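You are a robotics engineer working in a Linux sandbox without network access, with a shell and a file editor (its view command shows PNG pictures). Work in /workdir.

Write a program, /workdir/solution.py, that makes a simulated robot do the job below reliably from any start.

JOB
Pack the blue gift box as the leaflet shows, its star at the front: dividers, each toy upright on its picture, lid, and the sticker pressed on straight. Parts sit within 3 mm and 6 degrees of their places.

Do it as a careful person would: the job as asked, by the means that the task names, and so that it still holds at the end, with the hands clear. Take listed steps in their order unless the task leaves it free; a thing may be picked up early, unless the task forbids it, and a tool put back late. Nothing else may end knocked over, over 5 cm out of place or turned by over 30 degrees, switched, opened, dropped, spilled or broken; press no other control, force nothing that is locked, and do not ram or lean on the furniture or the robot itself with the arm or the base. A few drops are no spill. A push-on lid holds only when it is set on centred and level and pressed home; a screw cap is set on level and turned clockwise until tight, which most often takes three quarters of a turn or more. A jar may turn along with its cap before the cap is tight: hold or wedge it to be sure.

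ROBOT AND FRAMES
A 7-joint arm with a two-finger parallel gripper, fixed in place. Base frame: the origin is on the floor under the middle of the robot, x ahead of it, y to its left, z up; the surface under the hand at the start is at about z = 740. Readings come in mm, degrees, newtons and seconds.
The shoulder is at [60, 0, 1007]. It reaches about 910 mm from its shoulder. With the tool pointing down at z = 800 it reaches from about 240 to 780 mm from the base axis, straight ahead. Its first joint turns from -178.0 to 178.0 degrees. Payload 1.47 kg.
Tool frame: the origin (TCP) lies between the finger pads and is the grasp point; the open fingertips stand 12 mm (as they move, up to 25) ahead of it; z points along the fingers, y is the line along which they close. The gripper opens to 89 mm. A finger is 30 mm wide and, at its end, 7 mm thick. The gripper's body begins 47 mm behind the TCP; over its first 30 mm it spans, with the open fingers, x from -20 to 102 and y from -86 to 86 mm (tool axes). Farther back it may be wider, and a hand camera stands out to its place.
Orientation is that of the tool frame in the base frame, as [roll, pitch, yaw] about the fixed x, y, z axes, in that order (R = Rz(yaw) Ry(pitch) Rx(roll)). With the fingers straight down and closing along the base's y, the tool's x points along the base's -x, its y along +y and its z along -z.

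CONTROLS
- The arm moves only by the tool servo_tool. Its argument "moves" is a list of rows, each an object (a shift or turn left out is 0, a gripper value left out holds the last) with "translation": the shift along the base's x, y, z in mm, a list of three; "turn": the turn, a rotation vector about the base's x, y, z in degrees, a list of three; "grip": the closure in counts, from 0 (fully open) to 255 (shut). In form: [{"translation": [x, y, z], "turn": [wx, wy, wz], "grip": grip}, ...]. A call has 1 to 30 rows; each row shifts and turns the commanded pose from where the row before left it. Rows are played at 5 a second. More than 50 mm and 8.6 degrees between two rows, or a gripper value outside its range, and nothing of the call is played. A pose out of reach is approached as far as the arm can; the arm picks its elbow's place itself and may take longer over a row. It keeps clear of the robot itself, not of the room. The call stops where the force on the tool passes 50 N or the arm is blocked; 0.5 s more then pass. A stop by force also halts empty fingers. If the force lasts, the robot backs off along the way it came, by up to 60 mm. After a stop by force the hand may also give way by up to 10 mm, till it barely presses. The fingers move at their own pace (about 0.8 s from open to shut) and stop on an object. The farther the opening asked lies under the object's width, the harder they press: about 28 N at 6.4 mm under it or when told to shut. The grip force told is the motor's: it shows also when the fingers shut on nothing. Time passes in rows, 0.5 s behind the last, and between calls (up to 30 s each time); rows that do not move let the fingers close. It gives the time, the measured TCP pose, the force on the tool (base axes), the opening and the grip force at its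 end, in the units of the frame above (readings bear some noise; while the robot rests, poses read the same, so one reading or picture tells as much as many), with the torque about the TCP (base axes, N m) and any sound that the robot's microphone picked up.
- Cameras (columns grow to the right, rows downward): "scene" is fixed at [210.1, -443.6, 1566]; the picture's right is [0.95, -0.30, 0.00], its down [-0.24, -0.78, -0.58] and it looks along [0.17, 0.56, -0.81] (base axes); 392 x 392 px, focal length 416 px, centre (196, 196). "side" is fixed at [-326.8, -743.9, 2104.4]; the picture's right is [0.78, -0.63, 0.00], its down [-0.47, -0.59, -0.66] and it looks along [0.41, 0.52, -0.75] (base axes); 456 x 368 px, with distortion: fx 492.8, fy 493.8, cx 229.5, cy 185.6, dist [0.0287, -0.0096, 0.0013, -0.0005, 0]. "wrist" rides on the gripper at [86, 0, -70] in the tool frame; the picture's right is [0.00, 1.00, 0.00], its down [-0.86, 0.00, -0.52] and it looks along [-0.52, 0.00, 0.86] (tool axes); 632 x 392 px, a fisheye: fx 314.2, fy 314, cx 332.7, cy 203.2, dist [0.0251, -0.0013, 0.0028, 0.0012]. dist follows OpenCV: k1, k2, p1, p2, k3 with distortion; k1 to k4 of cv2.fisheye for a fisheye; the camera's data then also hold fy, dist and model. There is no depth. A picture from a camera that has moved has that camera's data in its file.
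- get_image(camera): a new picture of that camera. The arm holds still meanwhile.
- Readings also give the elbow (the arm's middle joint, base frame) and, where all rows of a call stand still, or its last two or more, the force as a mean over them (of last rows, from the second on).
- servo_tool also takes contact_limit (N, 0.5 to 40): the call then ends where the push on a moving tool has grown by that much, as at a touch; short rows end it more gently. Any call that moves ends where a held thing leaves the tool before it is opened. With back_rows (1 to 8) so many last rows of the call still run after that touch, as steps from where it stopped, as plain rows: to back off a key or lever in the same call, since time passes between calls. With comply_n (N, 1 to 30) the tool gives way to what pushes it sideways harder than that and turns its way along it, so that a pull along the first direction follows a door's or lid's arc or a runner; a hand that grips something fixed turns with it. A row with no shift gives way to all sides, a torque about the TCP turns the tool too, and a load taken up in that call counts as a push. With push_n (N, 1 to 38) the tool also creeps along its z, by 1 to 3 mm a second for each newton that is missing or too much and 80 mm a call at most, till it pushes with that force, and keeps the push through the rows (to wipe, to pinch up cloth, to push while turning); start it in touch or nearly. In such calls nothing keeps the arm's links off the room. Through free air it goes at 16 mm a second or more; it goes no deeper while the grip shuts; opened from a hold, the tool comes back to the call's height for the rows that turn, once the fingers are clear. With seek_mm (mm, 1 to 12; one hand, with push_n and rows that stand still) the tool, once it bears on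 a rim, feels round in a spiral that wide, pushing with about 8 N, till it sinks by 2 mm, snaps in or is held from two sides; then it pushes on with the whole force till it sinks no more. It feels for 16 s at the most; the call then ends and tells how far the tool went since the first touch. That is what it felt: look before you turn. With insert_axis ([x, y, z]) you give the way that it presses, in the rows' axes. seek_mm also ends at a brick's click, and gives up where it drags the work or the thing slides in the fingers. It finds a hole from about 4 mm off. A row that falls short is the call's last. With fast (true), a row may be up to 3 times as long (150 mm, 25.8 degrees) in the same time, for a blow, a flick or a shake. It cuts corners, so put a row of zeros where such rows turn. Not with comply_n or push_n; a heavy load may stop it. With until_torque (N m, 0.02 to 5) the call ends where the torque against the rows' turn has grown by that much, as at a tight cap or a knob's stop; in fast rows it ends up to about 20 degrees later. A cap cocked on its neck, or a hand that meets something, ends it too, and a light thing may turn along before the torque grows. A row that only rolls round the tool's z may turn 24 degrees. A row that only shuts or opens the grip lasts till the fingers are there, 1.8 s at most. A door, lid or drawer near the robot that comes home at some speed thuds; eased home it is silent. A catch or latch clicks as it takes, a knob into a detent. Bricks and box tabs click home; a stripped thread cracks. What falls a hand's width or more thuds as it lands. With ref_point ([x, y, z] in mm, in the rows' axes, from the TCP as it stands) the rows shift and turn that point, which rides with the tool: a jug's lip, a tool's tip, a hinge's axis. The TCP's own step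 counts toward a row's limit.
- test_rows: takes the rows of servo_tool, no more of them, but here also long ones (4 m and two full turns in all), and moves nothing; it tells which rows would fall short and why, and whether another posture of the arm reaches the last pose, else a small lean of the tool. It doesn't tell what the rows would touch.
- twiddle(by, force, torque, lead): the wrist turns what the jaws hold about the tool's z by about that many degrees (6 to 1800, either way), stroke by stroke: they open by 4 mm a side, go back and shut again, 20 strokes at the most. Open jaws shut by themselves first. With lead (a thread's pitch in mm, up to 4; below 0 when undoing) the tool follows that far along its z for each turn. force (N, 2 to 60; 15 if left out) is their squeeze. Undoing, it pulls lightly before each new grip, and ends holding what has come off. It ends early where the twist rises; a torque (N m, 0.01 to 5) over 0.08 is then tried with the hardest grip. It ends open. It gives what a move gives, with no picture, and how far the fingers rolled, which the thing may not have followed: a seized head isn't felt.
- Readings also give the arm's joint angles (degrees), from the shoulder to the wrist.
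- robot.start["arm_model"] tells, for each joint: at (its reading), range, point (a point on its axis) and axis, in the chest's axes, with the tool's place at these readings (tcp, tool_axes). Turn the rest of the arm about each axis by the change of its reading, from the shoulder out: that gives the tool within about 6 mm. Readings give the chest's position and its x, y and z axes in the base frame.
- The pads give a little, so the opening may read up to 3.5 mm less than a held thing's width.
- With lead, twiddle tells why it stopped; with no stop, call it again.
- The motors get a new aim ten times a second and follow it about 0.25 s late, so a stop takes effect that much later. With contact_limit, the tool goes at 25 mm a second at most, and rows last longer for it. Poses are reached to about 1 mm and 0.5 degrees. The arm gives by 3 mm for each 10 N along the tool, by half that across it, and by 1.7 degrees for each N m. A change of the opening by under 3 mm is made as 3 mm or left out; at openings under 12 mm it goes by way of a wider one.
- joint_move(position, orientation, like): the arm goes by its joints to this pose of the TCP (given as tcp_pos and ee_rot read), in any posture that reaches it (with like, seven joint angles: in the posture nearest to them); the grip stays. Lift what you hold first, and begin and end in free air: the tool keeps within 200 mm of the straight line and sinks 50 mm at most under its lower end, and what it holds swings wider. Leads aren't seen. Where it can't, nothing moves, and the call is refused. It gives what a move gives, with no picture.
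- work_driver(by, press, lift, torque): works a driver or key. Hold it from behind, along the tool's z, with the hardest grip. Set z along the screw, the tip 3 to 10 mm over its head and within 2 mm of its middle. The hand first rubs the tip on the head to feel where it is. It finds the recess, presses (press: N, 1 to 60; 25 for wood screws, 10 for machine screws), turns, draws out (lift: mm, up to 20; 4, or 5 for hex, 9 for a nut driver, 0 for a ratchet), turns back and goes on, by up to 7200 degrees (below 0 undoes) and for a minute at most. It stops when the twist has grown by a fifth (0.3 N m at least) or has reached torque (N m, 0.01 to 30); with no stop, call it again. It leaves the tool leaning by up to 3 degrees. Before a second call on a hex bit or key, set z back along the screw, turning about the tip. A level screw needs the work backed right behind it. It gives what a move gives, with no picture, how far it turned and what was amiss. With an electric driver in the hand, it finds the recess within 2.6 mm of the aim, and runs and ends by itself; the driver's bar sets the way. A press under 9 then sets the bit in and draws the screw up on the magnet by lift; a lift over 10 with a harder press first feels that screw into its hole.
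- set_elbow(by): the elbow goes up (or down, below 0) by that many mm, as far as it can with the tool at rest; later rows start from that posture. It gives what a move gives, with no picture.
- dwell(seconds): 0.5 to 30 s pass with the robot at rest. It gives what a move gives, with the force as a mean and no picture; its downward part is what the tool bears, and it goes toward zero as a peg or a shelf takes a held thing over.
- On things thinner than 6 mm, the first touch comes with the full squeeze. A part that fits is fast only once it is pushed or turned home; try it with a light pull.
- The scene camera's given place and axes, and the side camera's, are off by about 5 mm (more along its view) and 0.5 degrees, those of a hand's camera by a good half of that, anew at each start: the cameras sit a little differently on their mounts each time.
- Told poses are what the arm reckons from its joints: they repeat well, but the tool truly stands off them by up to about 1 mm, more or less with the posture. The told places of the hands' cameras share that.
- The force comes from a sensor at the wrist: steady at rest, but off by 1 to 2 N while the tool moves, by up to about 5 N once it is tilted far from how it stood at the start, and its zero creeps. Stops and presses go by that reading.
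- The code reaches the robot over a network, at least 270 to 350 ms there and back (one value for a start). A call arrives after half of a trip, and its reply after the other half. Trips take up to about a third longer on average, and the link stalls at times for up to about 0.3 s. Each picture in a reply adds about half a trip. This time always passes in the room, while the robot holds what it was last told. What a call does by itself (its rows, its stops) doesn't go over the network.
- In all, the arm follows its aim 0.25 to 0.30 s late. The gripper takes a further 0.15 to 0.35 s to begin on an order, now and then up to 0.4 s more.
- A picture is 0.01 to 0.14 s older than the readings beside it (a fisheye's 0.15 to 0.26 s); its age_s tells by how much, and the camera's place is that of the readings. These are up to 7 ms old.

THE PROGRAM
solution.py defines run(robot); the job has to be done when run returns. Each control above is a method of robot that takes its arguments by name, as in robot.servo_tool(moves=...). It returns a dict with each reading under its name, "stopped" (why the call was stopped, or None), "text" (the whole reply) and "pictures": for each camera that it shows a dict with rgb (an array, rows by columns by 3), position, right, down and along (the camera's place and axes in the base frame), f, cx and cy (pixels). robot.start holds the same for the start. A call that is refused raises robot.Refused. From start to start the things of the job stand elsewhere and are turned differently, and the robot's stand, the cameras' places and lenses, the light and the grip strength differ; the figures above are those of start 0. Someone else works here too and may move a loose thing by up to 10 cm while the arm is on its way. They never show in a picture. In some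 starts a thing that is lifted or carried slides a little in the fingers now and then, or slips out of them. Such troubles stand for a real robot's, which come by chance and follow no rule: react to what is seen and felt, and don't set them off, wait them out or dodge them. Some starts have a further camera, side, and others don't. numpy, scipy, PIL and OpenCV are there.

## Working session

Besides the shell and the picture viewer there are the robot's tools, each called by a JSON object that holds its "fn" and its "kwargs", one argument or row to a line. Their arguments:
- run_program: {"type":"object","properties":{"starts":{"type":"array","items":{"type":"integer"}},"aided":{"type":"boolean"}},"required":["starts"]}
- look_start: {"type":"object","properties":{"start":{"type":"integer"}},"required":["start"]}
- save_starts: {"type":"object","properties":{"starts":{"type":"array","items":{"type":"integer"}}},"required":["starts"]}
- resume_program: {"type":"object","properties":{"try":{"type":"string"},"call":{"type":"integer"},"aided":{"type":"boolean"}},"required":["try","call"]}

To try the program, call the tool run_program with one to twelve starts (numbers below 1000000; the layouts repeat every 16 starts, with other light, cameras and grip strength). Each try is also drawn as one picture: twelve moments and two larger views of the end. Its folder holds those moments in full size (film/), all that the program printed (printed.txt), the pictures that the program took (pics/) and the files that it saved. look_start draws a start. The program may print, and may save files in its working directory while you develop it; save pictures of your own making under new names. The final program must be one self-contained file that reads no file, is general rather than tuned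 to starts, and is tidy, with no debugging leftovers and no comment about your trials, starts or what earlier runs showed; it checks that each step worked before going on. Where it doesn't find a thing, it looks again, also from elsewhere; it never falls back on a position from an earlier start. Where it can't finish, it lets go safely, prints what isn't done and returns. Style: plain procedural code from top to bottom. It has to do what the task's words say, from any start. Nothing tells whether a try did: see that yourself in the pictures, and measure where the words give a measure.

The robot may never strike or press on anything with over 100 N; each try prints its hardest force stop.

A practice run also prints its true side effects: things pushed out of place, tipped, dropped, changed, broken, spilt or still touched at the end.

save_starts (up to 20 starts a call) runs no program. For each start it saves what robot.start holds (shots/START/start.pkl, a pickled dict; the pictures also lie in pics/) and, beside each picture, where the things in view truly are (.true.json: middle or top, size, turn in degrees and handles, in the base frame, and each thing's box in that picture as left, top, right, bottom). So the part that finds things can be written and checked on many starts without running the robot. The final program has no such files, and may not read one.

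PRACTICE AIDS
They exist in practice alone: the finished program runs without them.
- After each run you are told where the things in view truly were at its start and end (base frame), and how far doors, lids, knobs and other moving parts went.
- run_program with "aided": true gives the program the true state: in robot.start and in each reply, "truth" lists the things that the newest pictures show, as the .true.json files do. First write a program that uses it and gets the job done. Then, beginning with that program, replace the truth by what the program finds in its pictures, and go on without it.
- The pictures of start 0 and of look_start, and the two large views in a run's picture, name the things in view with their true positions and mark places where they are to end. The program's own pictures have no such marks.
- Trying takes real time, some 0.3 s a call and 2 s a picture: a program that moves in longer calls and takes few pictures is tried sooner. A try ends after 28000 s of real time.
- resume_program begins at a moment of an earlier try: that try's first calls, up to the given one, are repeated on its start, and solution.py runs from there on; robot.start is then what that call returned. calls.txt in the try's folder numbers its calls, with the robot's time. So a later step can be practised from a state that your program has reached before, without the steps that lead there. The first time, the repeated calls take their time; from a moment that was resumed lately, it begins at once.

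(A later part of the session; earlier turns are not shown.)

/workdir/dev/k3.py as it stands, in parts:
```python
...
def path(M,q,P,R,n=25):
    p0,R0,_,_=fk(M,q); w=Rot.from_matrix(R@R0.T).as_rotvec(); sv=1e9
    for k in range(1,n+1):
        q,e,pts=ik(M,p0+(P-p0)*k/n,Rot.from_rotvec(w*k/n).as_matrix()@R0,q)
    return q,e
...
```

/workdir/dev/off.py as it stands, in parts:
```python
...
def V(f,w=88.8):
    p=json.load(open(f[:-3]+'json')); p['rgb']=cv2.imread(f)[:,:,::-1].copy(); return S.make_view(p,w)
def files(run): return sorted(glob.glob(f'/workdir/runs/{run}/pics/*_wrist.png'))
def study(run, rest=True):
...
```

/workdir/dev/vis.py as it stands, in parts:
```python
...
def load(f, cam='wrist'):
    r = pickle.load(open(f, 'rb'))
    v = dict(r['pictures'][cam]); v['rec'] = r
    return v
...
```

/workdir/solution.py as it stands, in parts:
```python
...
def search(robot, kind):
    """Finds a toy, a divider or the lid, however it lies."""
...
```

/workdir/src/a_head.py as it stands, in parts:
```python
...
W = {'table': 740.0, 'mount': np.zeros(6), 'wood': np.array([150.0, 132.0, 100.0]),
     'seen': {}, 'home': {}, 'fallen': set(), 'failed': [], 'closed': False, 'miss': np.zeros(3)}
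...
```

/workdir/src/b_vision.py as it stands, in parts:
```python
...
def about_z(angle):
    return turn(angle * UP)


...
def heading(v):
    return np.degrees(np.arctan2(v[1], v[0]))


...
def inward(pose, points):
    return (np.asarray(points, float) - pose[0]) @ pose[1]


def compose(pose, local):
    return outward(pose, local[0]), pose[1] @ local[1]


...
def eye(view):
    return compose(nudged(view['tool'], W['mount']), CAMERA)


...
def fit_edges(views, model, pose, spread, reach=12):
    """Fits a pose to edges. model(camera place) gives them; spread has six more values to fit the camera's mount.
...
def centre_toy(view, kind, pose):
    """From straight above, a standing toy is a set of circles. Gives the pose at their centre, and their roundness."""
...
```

View /workdir/runs/119_start1087/film.png

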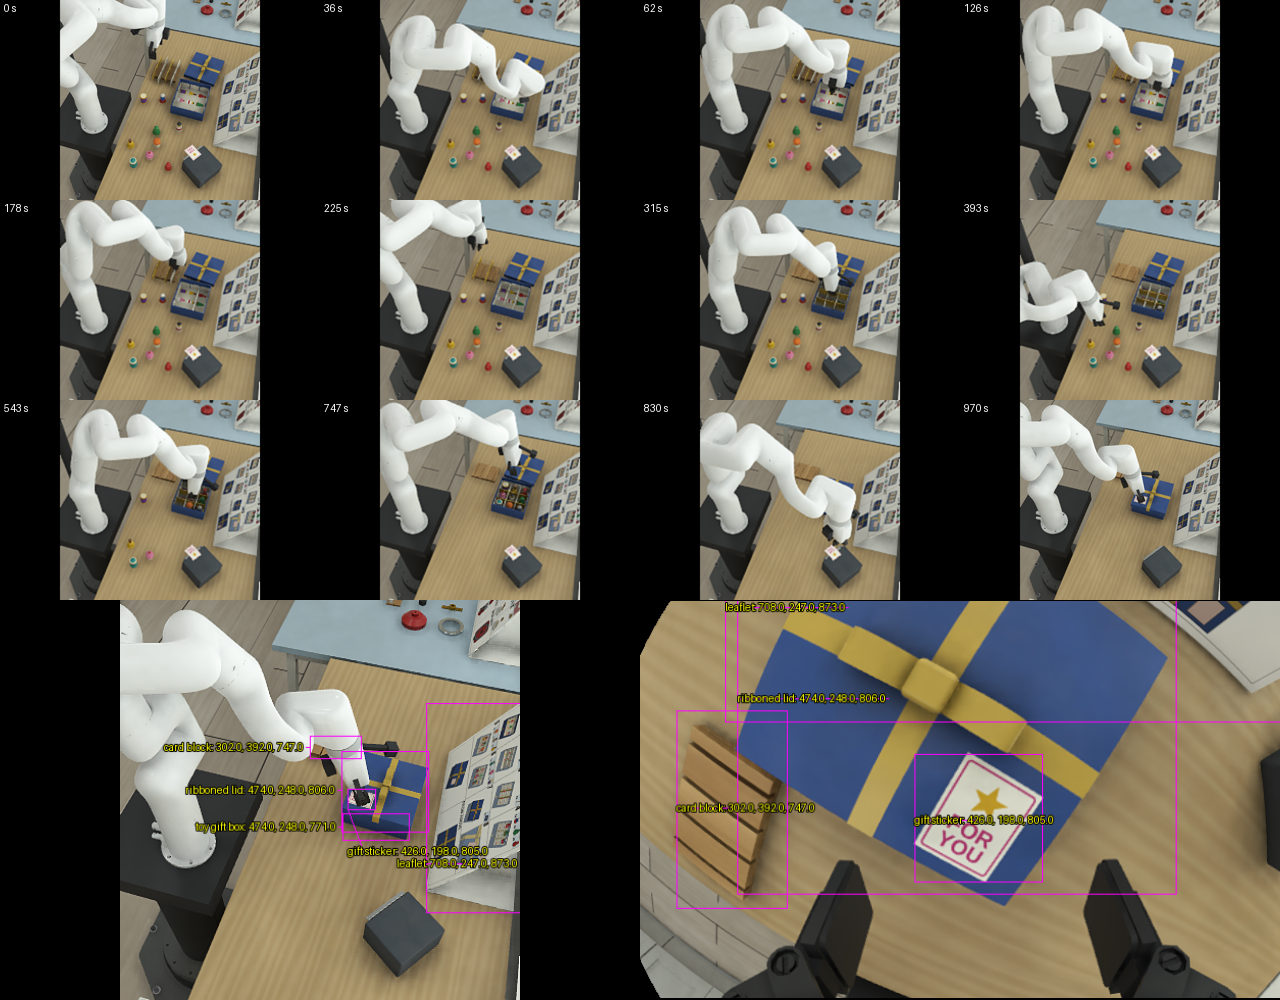

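```bash
cd /workdir && cat > dev/b83.py <<'E'
import sys; sys.path.insert(0,'/workdir/dev')
from off import *
run=sys.argv[1]; study(run,False); fs=files(run)
print(run,'mount',W['mount'],list(W['cells']))
box=W['seen']['box']; box=(np.array([float(sys.argv[2]),float(sys.argv[3]),740.]),S.about_z(float(sys.argv[4])))
for f in fs[-48:]:
    v=V(f,60); cam=S.eye(v)[0]; loc=S.inward(box,cam)
    if abs(loc[2]-210)>4 or abs(loc[:2]).max()>80: continue
    kind=min(W['cells'],key=lambda k:np.hypot(*(loc[:2]-W['cells'][k])))
    b,q=S.fit_edges([v],S.box_edges,box,S.STANDING,16); W['seen']['box']=b
    p,r=S.centre_toy(v,kind,S.compose(b,(np.array([*W['cells'][kind],30]),np.eye(3))))
    e=S.inward(b,p[0])[:2]-W['cells'][kind]
    print(f[-13:],kind,'box',b[0][:2],'%.1f q %.2f'%(S.heading(b[1][:,0]),q),'toy',p[0][:2],'err',e,'%.1f round %.2f'%(np.hypot(*e),r),flush=True)
E
python3 dev/b83.py 119_start1084 455 262 -87 > /tmp/a.txt & python3 dev/b83.py 119_start1087 474 248 -93 > /tmp/b.txt; wait; cat /tmp/a.txt /tmp/b.txt; python3 - <<'E'
import numpy as np
t=np.array("502 320 503 264 507 208 450 317 455 261 456 205 402 315 405 256 408 203".split(),float).reshape(-1,2)
cells=np.array([(-55.5,49.5),(0,49.5),(55.5,49.5),(-55.5,0),(0,0),(55.5,0),(-55.5,-49.5),(0,-49.5),(55.5,-49.5)])
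for c,yaw in (((455,262),-87),((454.6,261.6),-87.2)):
    a=np.radians(yaw);R=np.array([[np.cos(a),-np.sin(a)],[np.sin(a),np.cos(a)]]); print(np.round((t-c)@R-cells,1).tolist())
E
```

```text
119_start1084 mount [-3.3 -0.9  0.3 -0.5 -0.1 -0.3] ['rocket', 'tree', 'skittle', 'toadstool', 'lighthouse', 'bell', 'tower', 'cupcake', 'drum']
307_wrist.png toadstool box [451.8 259.9] -86.5 q 1.00 toy [454.  203.8] err [ 0.6 -1.2] 1.4 round 0.70
382_wrist.png lighthouse box [451.9 259.9] -86.7 q 0.86 toy [452.2 259.7] err [0.2 0.3] 0.4 round 0.75
409_wrist.png bell box [452.2 260.2] -86.7 q 0.84 toy [447.8 315.6] err [-0.1 -1.1] 1.1 round 0.72
433_wrist.png tower box [452.2 259.8] -86.6 q 1.00 toy [405.7 201.7] err [-0.3 -0.3] 0.4 round 0.88
455_wrist.png cupcake box [452.1 260. ] -86.5 q 1.00 toy [403.2 254.5] err [2.4 0.4] 2.5 round 0.85
461_wrist.png cupcake box [452.1 259.8] -86.6 q 1.00 toy [403.2 254.9] err [2.  0.4] 2.1 round 0.85
485_wrist.png drum box [452.3 260.4] -86.7 q 0.79 toy [399.8 313.5] err [-0.5  0.1] 0.5 round 0.93
489_wrist.png rocket box [452.3 260.1] -86.7 q 0.87 toy [504.4 207. ] err [ 0.6 -0.5] 0.8 round 0.83
491_wrist.png tree box [452.2 260.4] -86.7 q 1.00 toy [500.4 262.8] err [ 0.3 -1.2] 1.3 round 0.63
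493_wrist.png skittle box [452.1 260.7] -86.7 q 0.94 toy [499.7 319.1] err [-0.   1.4] 1.4 round 0.72
497_wrist.png toadstool box [452. 260.] -86.7 q 1.00 toy [454.2 203.9] err [ 0.6 -1.1] 1.3 round 0.72
502_wrist.png lighthouse box [452.2 260.2] -86.7 q 0.99 toy [452.2 259.6] err [ 0.6 -0. ] 0.6 round 0.75
504_wrist.png bell box [452.1 260. ] -86.8 q 0.99 toy [447.9 315.4] err [-0.1 -1.1] 1.1 round 0.70
508_wrist.png tower box [452.2 260.2] -86.7 q 1.00 toy [405.7 202.2] err [-0.3 -0.3] 0.4 round 0.87
510_wrist.png cupcake box [452.4 259.9] -86.7 q 1.00 toy [403.5 254.8] err [2.2 0.4] 2.3 round 0.85
512_wrist.png drum box [452.4 260.5] -86.6 q 0.99 toy [399.8 313.4] err [-0.4  0. ] 0.4 round 0.92
119_start1087 mount [ 2.9 -0.4 -4.4  0.  -0.2  0.4] ['rocket', 'tree', 'skittle', 'toadstool', 'lighthouse', 'bell', 'tower', 'cupcake', 'drum']
231_wrist.png rocket box [474.  246.5] -92.5 q 0.76 toy [520.9 189.8] err [-0.9 -0.2] 0.9 round 0.85
256_wrist.png tree box [474.8 246. ] -92.5 q 0.60 toy [524.7 245. ] err [-1.2  0.3] 1.3 round 0.71
281_wrist.png skittle box [473.7 247.1] -92.4 q 1.00 toy [525.9 300.4] err [-0.   0.4] 0.4 round 0.76
305_wrist.png toadstool box [474.  246.8] -92.4 q 1.00 toy [472.8 190.5] err [0.7 1.2] 1.4 round 0.78
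330_wrist.png lighthouse box [473.4 246.6] -92.4 q 1.00 toy [472.8 246.4] err [ 0.2 -0.6] 0.6 round 0.87
357_wrist.png bell box [473.4 247. ] -92.4 q 1.00 toy [476.5 303. ] err [-0.5  0.7] 0.9 round 0.71
383_wrist.png tower box [474.1 245.9] -92.6 q 0.91 toy [421.9 193.1] err [-0.4 -0.3] 0.5 round 0.93
407_wrist.png cupcake box [473.6 247.2] -92.4 q 1.00 toy [425.  248.9] err [0.4 0.9] 1.0 round 0.90
431_wrist.png drum box [474.1 248.1] -92.9 q 0.73 toy [427.  306.5] err [-0.5 -0.5] 0.7 round 0.96
435_wrist.png rocket box [473.5 247.9] -92.8 q 0.78 toy [520.1 190.7] err [-0.7 -0.1] 0.7 round 0.85
437_wrist.png tree box [473.5 247.8] -92.8 q 0.99 toy [523.7 245.7] err [-0.4  0.7] 0.8 round 0.72
439_wrist.png skittle box [473.4 248. ] -92.8 q 1.00 toy [526.1 301. ] err [-0.   0.5] 0.5 round 0.79
444_wrist.png toadstool box [473.8 247.5] -92.8 q 1.00 toy [472.2 191.3] err [0.6 1.2] 1.4 round 0.80
448_wrist.png lighthouse box [473.  248.1] -92.7 q 1.00 toy [472.4 247.7] err [ 0.4 -0.6] 0.7 round 0.87
450_wrist.png bell box [473.1 247.9] -92.8 q 1.00 toy [476.5 303.8] err [-0.4  0.7] 0.8 round 0.70
454_wrist.png tower box [473.2 247.7] -92.8 q 0.91 toy [420.8 194.8] err [-0.1 -0.3] 0.3 round 0.93
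456_wrist.png cupcake box [473.4 248.1] -92.7 q 1.00 toy [424.5 250. ] err [0.5 0.6] 0.8 round 0.90
458_wrist.png drum box [473.2 248.1] -92.8 q 1.00 toy [425.7 306.3] err [-0.4 -0.7] 0.8 round 0.96
[[0.0, 0.5], [0.5, -1.5], [1.1, -0.4], [0.3, -2.1], [1.0, -0.1], [1.5, -2.0], [-0.2, -0.7], [3.4, -0.7], [1.0, -0.5]]
[[-0.5, 0.7], [-0.0, -1.0], [0.6, 0.2], [-0.1, -1.9], [0.6, 0.4], [1.1, -1.4], [-0.4, -0.4], [3.2, -0.3], [0.8, 0.1]]
```

View /workdir/runs/119_start1084/film.png

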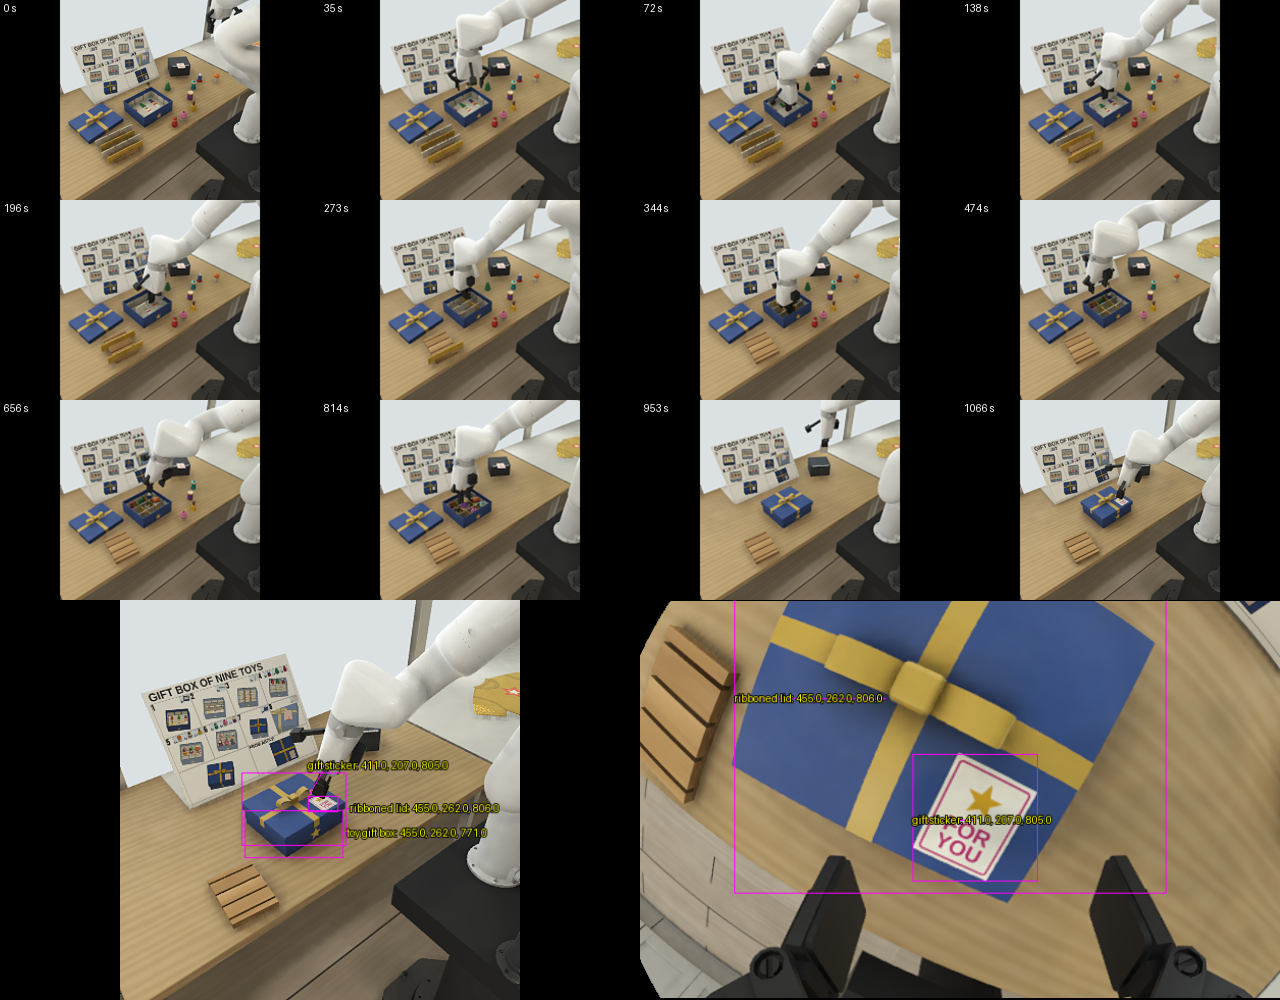

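```bash
cd /workdir && cat > dev/b84.py <<'E'
import sys,json,glob,numpy as np
for run in sorted(glob.glob('/workdir/runs/11[89]_*')):
    out=[]
    for f in sorted(glob.glob(run+'/pics/*_wrist.json'))[13:]:
        p=json.load(open(f)); z=p['position'][2]-740
        if abs(z-320)<3 or abs(z-240)<3 or z>340: out.append(f"{f[-14:-11]}:{z:.0f}({p['position'][0]:.0f},{p['position'][1]:.0f})")
    print(run[-4:],' '.join(out))
E
python3 dev/b84.py
(for a in "118_start1078 528 237 178" "118_start1079 450 271 -88" "118_start1080 510 285 -95" "118_start1081 499 159 -85" "119_start1082 341 524 56"; do python3 dev/b83.py $a | tail -11 | awk -v r="${a%% *}" 'BEGIN{printf "%s ",r}{printf "%s:%s:%s ",substr($1,1,3),substr($2,1,4),$(NF-2)}END{print ""}'; done > /tmp/a.txt) &
for a in "119_start1083 281 506 59" "119_start1085 289 547 45" "119_start1086 302 499 -41" "119_start1088 490 168 -89" "119_start1089 441 195 -76"; do python3 dev/b83.py $a | tail -11 | awk -v r="${a%% *}" 'BEGIN{printf "%s ",r}{printf "%s:%s:%s ",substr($1,1,3),substr($2,1,4),$(NF-2)}END{print ""}'; done > /tmp/b.txt; wait; cat /tmp/a.txt /tmp/b.txt
```

```text
1078 508:239(559,278)
1079 356:318(382,94) 359:318(404,266) 362:318(231,287) 365:319(210,116) 369:238(391,203) 373:239(392,328) 377:239(267,329) 381:239(266,203) 515:240(552,609) 562:238(410,129)
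1080 255:319(410,43) 258:319(463,210) 262:320(295,263) 265:319(243,95) 269:239(372,77) 273:239(405,198) 277:239(282,232) 281:239(249,109) 516:238(529,619) 560:240(467,320)
1081 531:239(464,15)
1082 479:319(483,419) 482:320(446,590) 485:319(275,553) 489:319(313,382) 492:240(461,449) 496:240(433,572) 500:239(309,544) 504:240(338,422) 531:319(528,242) 534:319(538,417) 537:319(365,427) 540:320(353,253) 543:239(505,269) 547:239(513,395) 552:239(386,402) 556:239(380,276) 680:239(451,611)
1083 572:240(388,600)
1084 331:321(622,32) 334:321(710,190) 338:321(553,277) 341:321(465,119) 345:241(528,18) 349:241(597,130) 353:241(485,199) 357:241(415,88) 564:239(406,291)
1085 257:322(606,206) 260:321(640,375) 264:321(471,409) 267:321(436,240) 271:241(527,254) 275:242(540,377) 279:241(417,390) 283:242(404,266) 526:241(336,594) 559:240(417,612)
1086 550:239(248,486)
1087 509:239(432,284)
1088 538:239(448,28)
1089 513:238(432,48)
118_start1078 407:cupc:1.9 431:drum:1.3 435:rock:0.4 437:tree:1.4 439:skit:0.5 443:toad:1.1 448:ligh:0.6 450:bell:0.4 452:towe:0.8 454:cupc:1.1 456:drum:0.9 
118_start1079 457:cupc:0.2 481:drum:0.4 485:rock:1.2 487:tree:0.4 489:skit:0.1 493:toad:1.6 497:ligh:0.2 499:bell:0.8 501:towe:1.1 504:cupc:0.1 506:drum:0.2 
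118_start1080 455:cupc:0.4 479:drum:0.6 484:rock:1.6 486:tree:1.5 488:skit:0.8 492:toad:1.6 496:ligh:0.8 498:bell:0.9 502:towe:0.5 504:cupc:0.5 506:drum:0.3 
118_start1081 429:cupc:1.2 453:drum:1.6 457:rock:1.0 459:tree:1.5 461:skit:1.9 465:toad:1.4 469:ligh:1.6 471:bell:1.8 474:towe:1.9 476:cupc:1.0 478:drum:1.2 
119_start1082 581:cupc:1.5 604:drum:2.0 608:rock:2.2 611:tree:0.3 613:skit:1.7 617:toad:0.7 621:ligh:0.9 623:bell:1.9 625:towe:0.9 627:cupc:1.9 629:drum:1.6 
119_start1083 471:cupc:0.9 495:drum:1.4 499:rock:0.7 501:tree:0.8 503:skit:0.4 508:toad:1.4 512:ligh:1.5 514:bell:0.4 516:towe:0.4 518:cupc:0.9 520:drum:1.1 
119_start1085 459:cupc:1.1 483:drum:1.8 487:rock:1.3 489:tree:0.5 491:skit:1.2 495:toad:1.2 499:ligh:0.4 501:bell:0.9 503:towe:1.4 505:cupc:0.7 507:drum:1.5 
119_start1086 431:cupc:1.1 455:drum:0.2 460:rock:1.7 462:tree:1.3 464:skit:0.4 468:toad:0.3 472:ligh:1.7 474:bell:1.7 478:towe:0.3 480:cupc:0.9 482:drum:0.2 
119_start1088 437:drum:0.8 441:rock:1.3 443:tree:0.5 445:skit:1.4 449:toad:2.5 468:toad:0.2 472:ligh:1.5 474:bell:1.0 478:towe:1.1 480:cupc:1.0 482:drum:0.8 
119_start1089 425:skit:6.6 435:drum:1.5 439:rock:1.7 441:tree:0.6 443:skit:0.7 447:toad:1.0 451:ligh:0.1 454:bell:0.5 458:towe:0.8 460:cupc:0.7 462:drum:1.6 
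```

```bash
cd /workdir && python3 - <<'E'
import cv2,glob,json,numpy as np
def run(n): return glob.glob(f'runs/11[89]_start{n}')[0]
def pics(n): return sorted(glob.glob(run(n)+'/pics/*_wrist.png'))
def tile(f,t,s=(420,260)):
    im=cv2.resize(cv2.imread(f),s,interpolation=cv2.INTER_AREA); cv2.putText(im,t,(4,18),0,0.6,(0,0,255),2); return im
rows=[]
for n,k,c in ((1079,356,369),(1080,255,269),(1082,479,492),(1082,531,543),(1084,331,345),(1085,257,271)):
    fs=pics(n); i=[int(f[-13:-10]) for f in fs].index(k); j=[int(f[-13:-10]) for f in fs].index(c)
    rows.append(np.hstack([tile(f,f'{n} {f[-13:-10]}') for f in (fs[i-3],fs[i-2],fs[i-1],fs[j])]))
cv2.imwrite('v/search.png',np.vstack(rows))
a=[];b=[]
for n in range(1078,1090):
    fs=pics(n); a.append(tile(fs[-1],str(n),(400,248)))
    c=[f for f in fs if abs(json.load(open(f[:-3]+'json'))['position'][2]-740-210)<3]
    b.append(tile(c[-1],f'{n} {c[-1][-13:-10]}',(400,248)))
cv2.imwrite('v/ends.png',np.vstack([np.hstack(x[i:i+4]) for x in (b,a) for i in (0,4,8)]))
E
python3 dev/unused.py; grep -nE "open\(|truth|pickle|json|imread|imwrite|sleep|print\(" solution.py; grep -n "#" solution.py | grep -v "# ----"
```

```text
unused ['run']
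dups []
sticker_edges {'_camera'}
undefined []
2027:        print('The gift box is packed.')
2029:        print(f'Not done: {", ".join(to_do)}, because {trouble}.')
18:# Colour classes: log(R/G), log(G/B) and log brightness against the table, then their spreads.
35:# Toys are turned shapes: (height, radius) along the outline and (upper height, colour) of the bands.
57:# Dividers: length, colour, and place in the box (x, y, yaw).
61:# How far above a toy's foot the fingertips take it.
64:# How far in front of the leaflet the table ends.
66:# Half the length and width of the ground that things cover.
70:# Spreads of a fit (shift and turn in the thing's own axes) for a thing that stands on something level.
72:# How far the hand can pitch before more than its fingertips touch the table.
387:    # In the shade blue looks dark, so dark pixels don't speak against blue.
484:    # The foot of a wall lies in shade and hardly looks blue, so it is found by where the table's wood begins.
1699:    # A force stop would halt the fingers half way.
2018:        # The second round finds any toy that was pushed off its picture in the meantime.Traceback (most recent call last):
  File "<stdin>", line 15, in <module>
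IndexError: list index out of range
```

View /workdir/v/search.png

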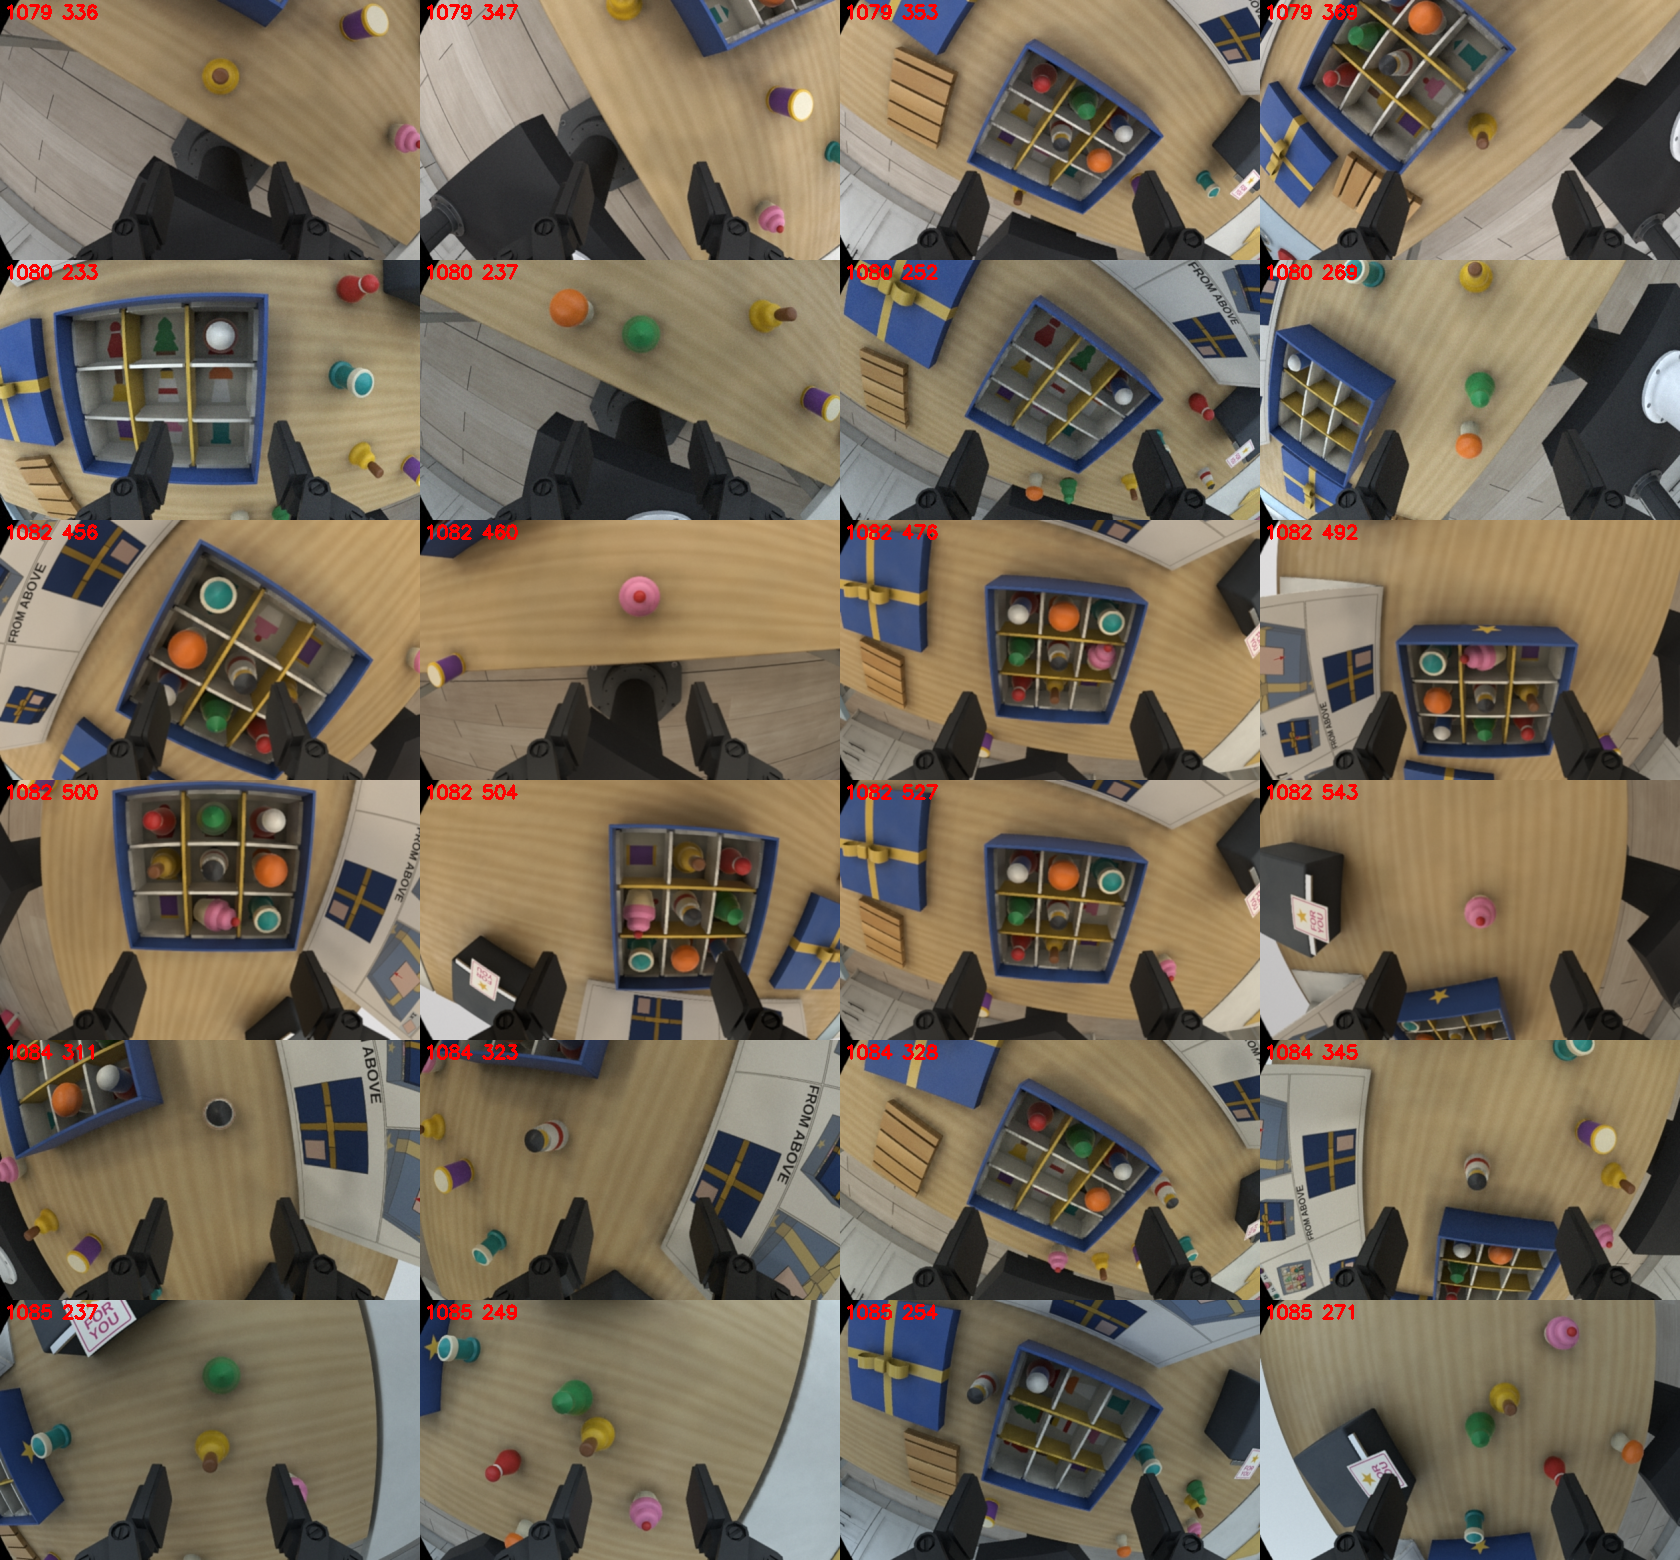

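View /workdir/v/ends.png

```text
The path /workdir/v/ends.png does not exist. Please provide a valid path.
```

```bash
cd /workdir && python3 - <<'E'
import cv2,glob,json,numpy as np
def run(n): return glob.glob(f'runs/11[89]_start{n}')[0]
def pics(n): return sorted(glob.glob(run(n)+'/pics/*_wrist.png'))
def tile(f,t,s=(400,248)):
    im=cv2.resize(cv2.imread(f),s,interpolation=cv2.INTER_AREA); cv2.putText(im,t,(4,18),0,0.6,(0,0,255),2); return im
last={1078:456,1079:506,1080:506,1081:478,1082:629,1083:520,1084:512,1085:507,1086:482,1087:458,1088:482,1089:462}
a=[];b=[]
for n in range(1078,1090):
    fs=pics(n); a.append(tile(fs[-1],str(n))); i=[int(f[-13:-10]) for f in fs].index(last[n])
    b.append(tile(fs[i+1],f'{n} {fs[i+1][-13:-10]}'))
cv2.imwrite('v/ends.png',np.vstack([np.hstack(x[i:i+4]) for x in (b,a) for i in (0,4,8)]))
E
cmp solution.py runs/119_start1089/solution.py && cmp solution.py runs/118_start1078/solution.py && echo same
```

```text
same
```

View /workdir/v/ends.png

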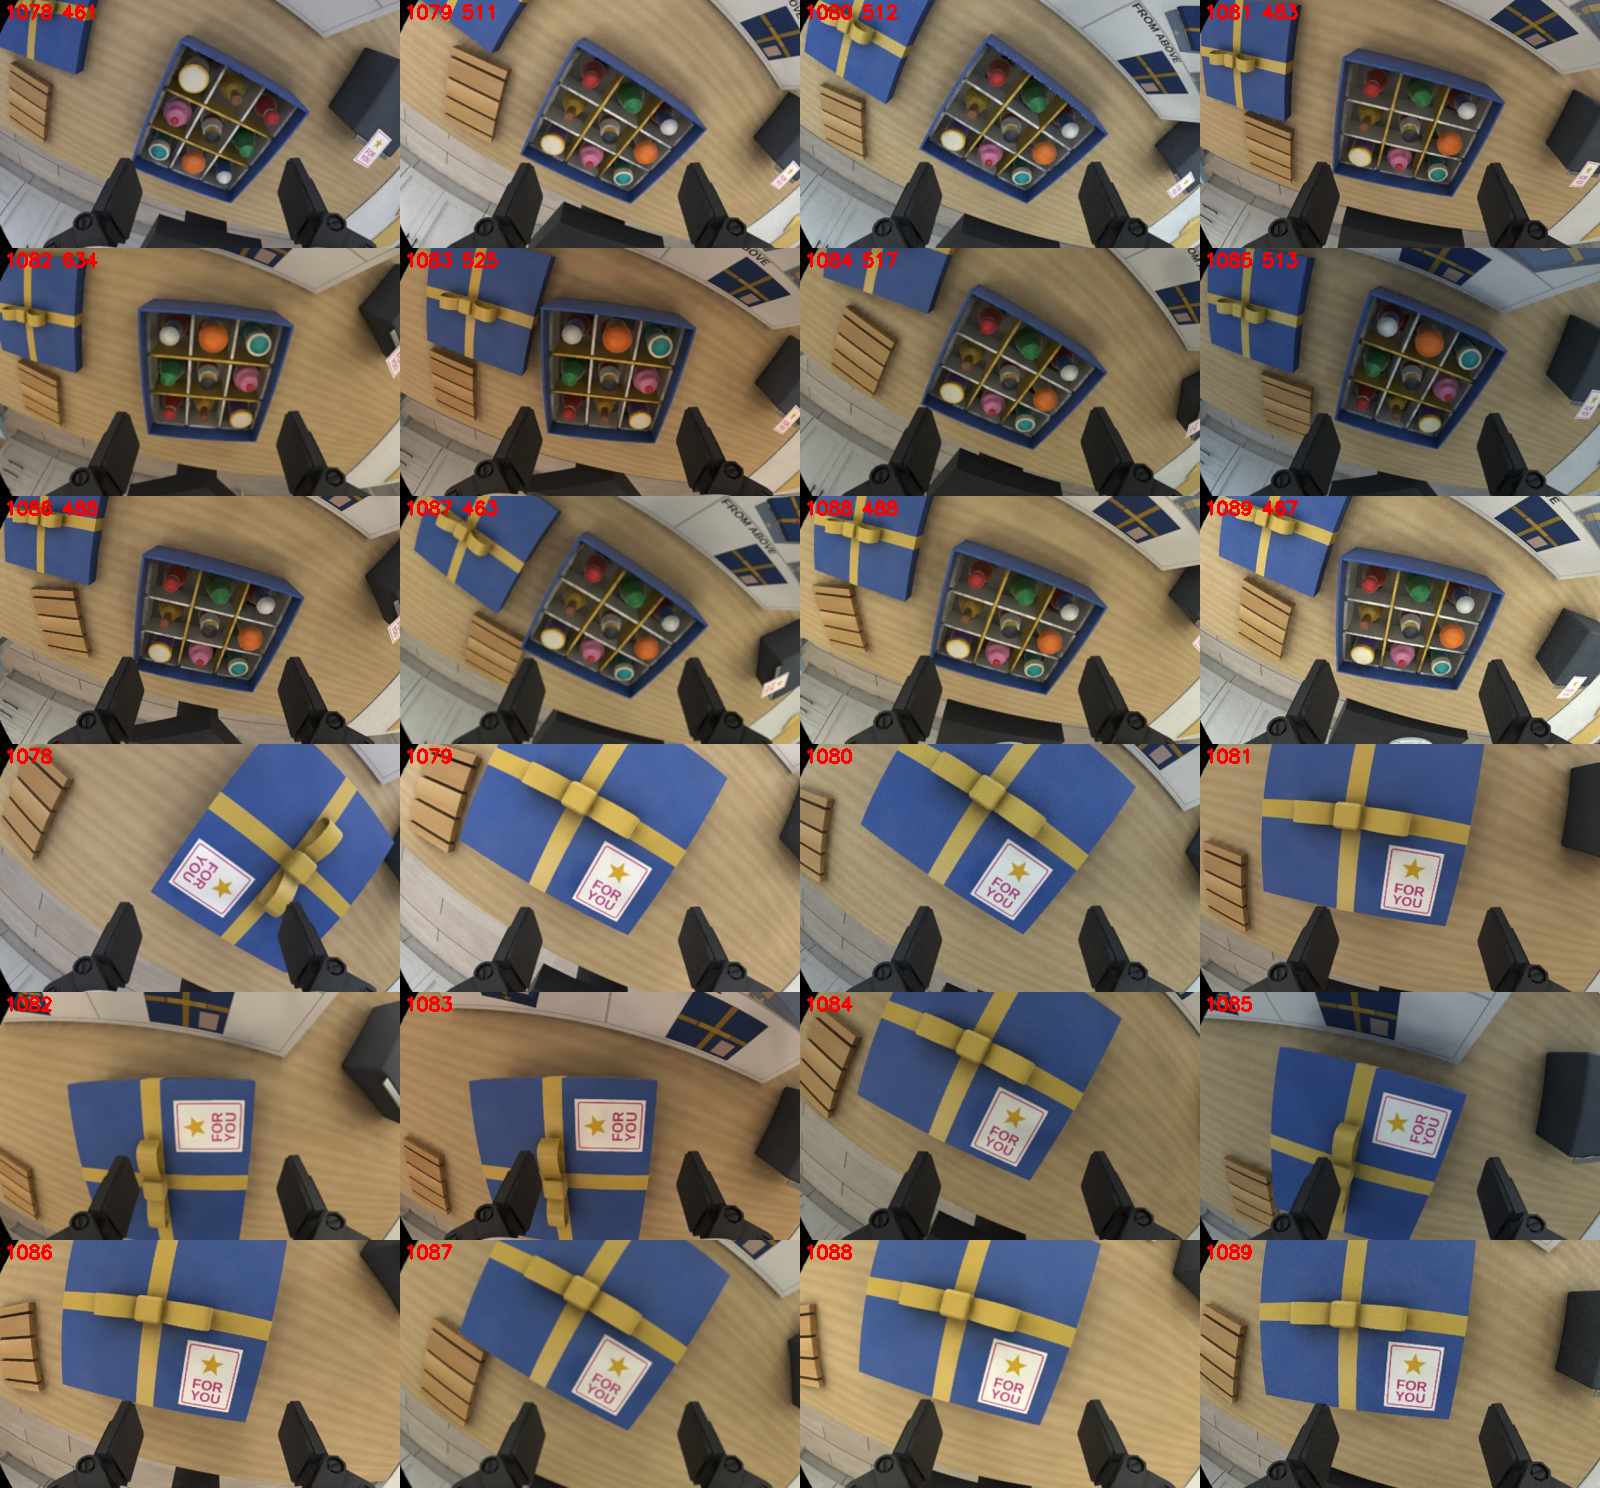

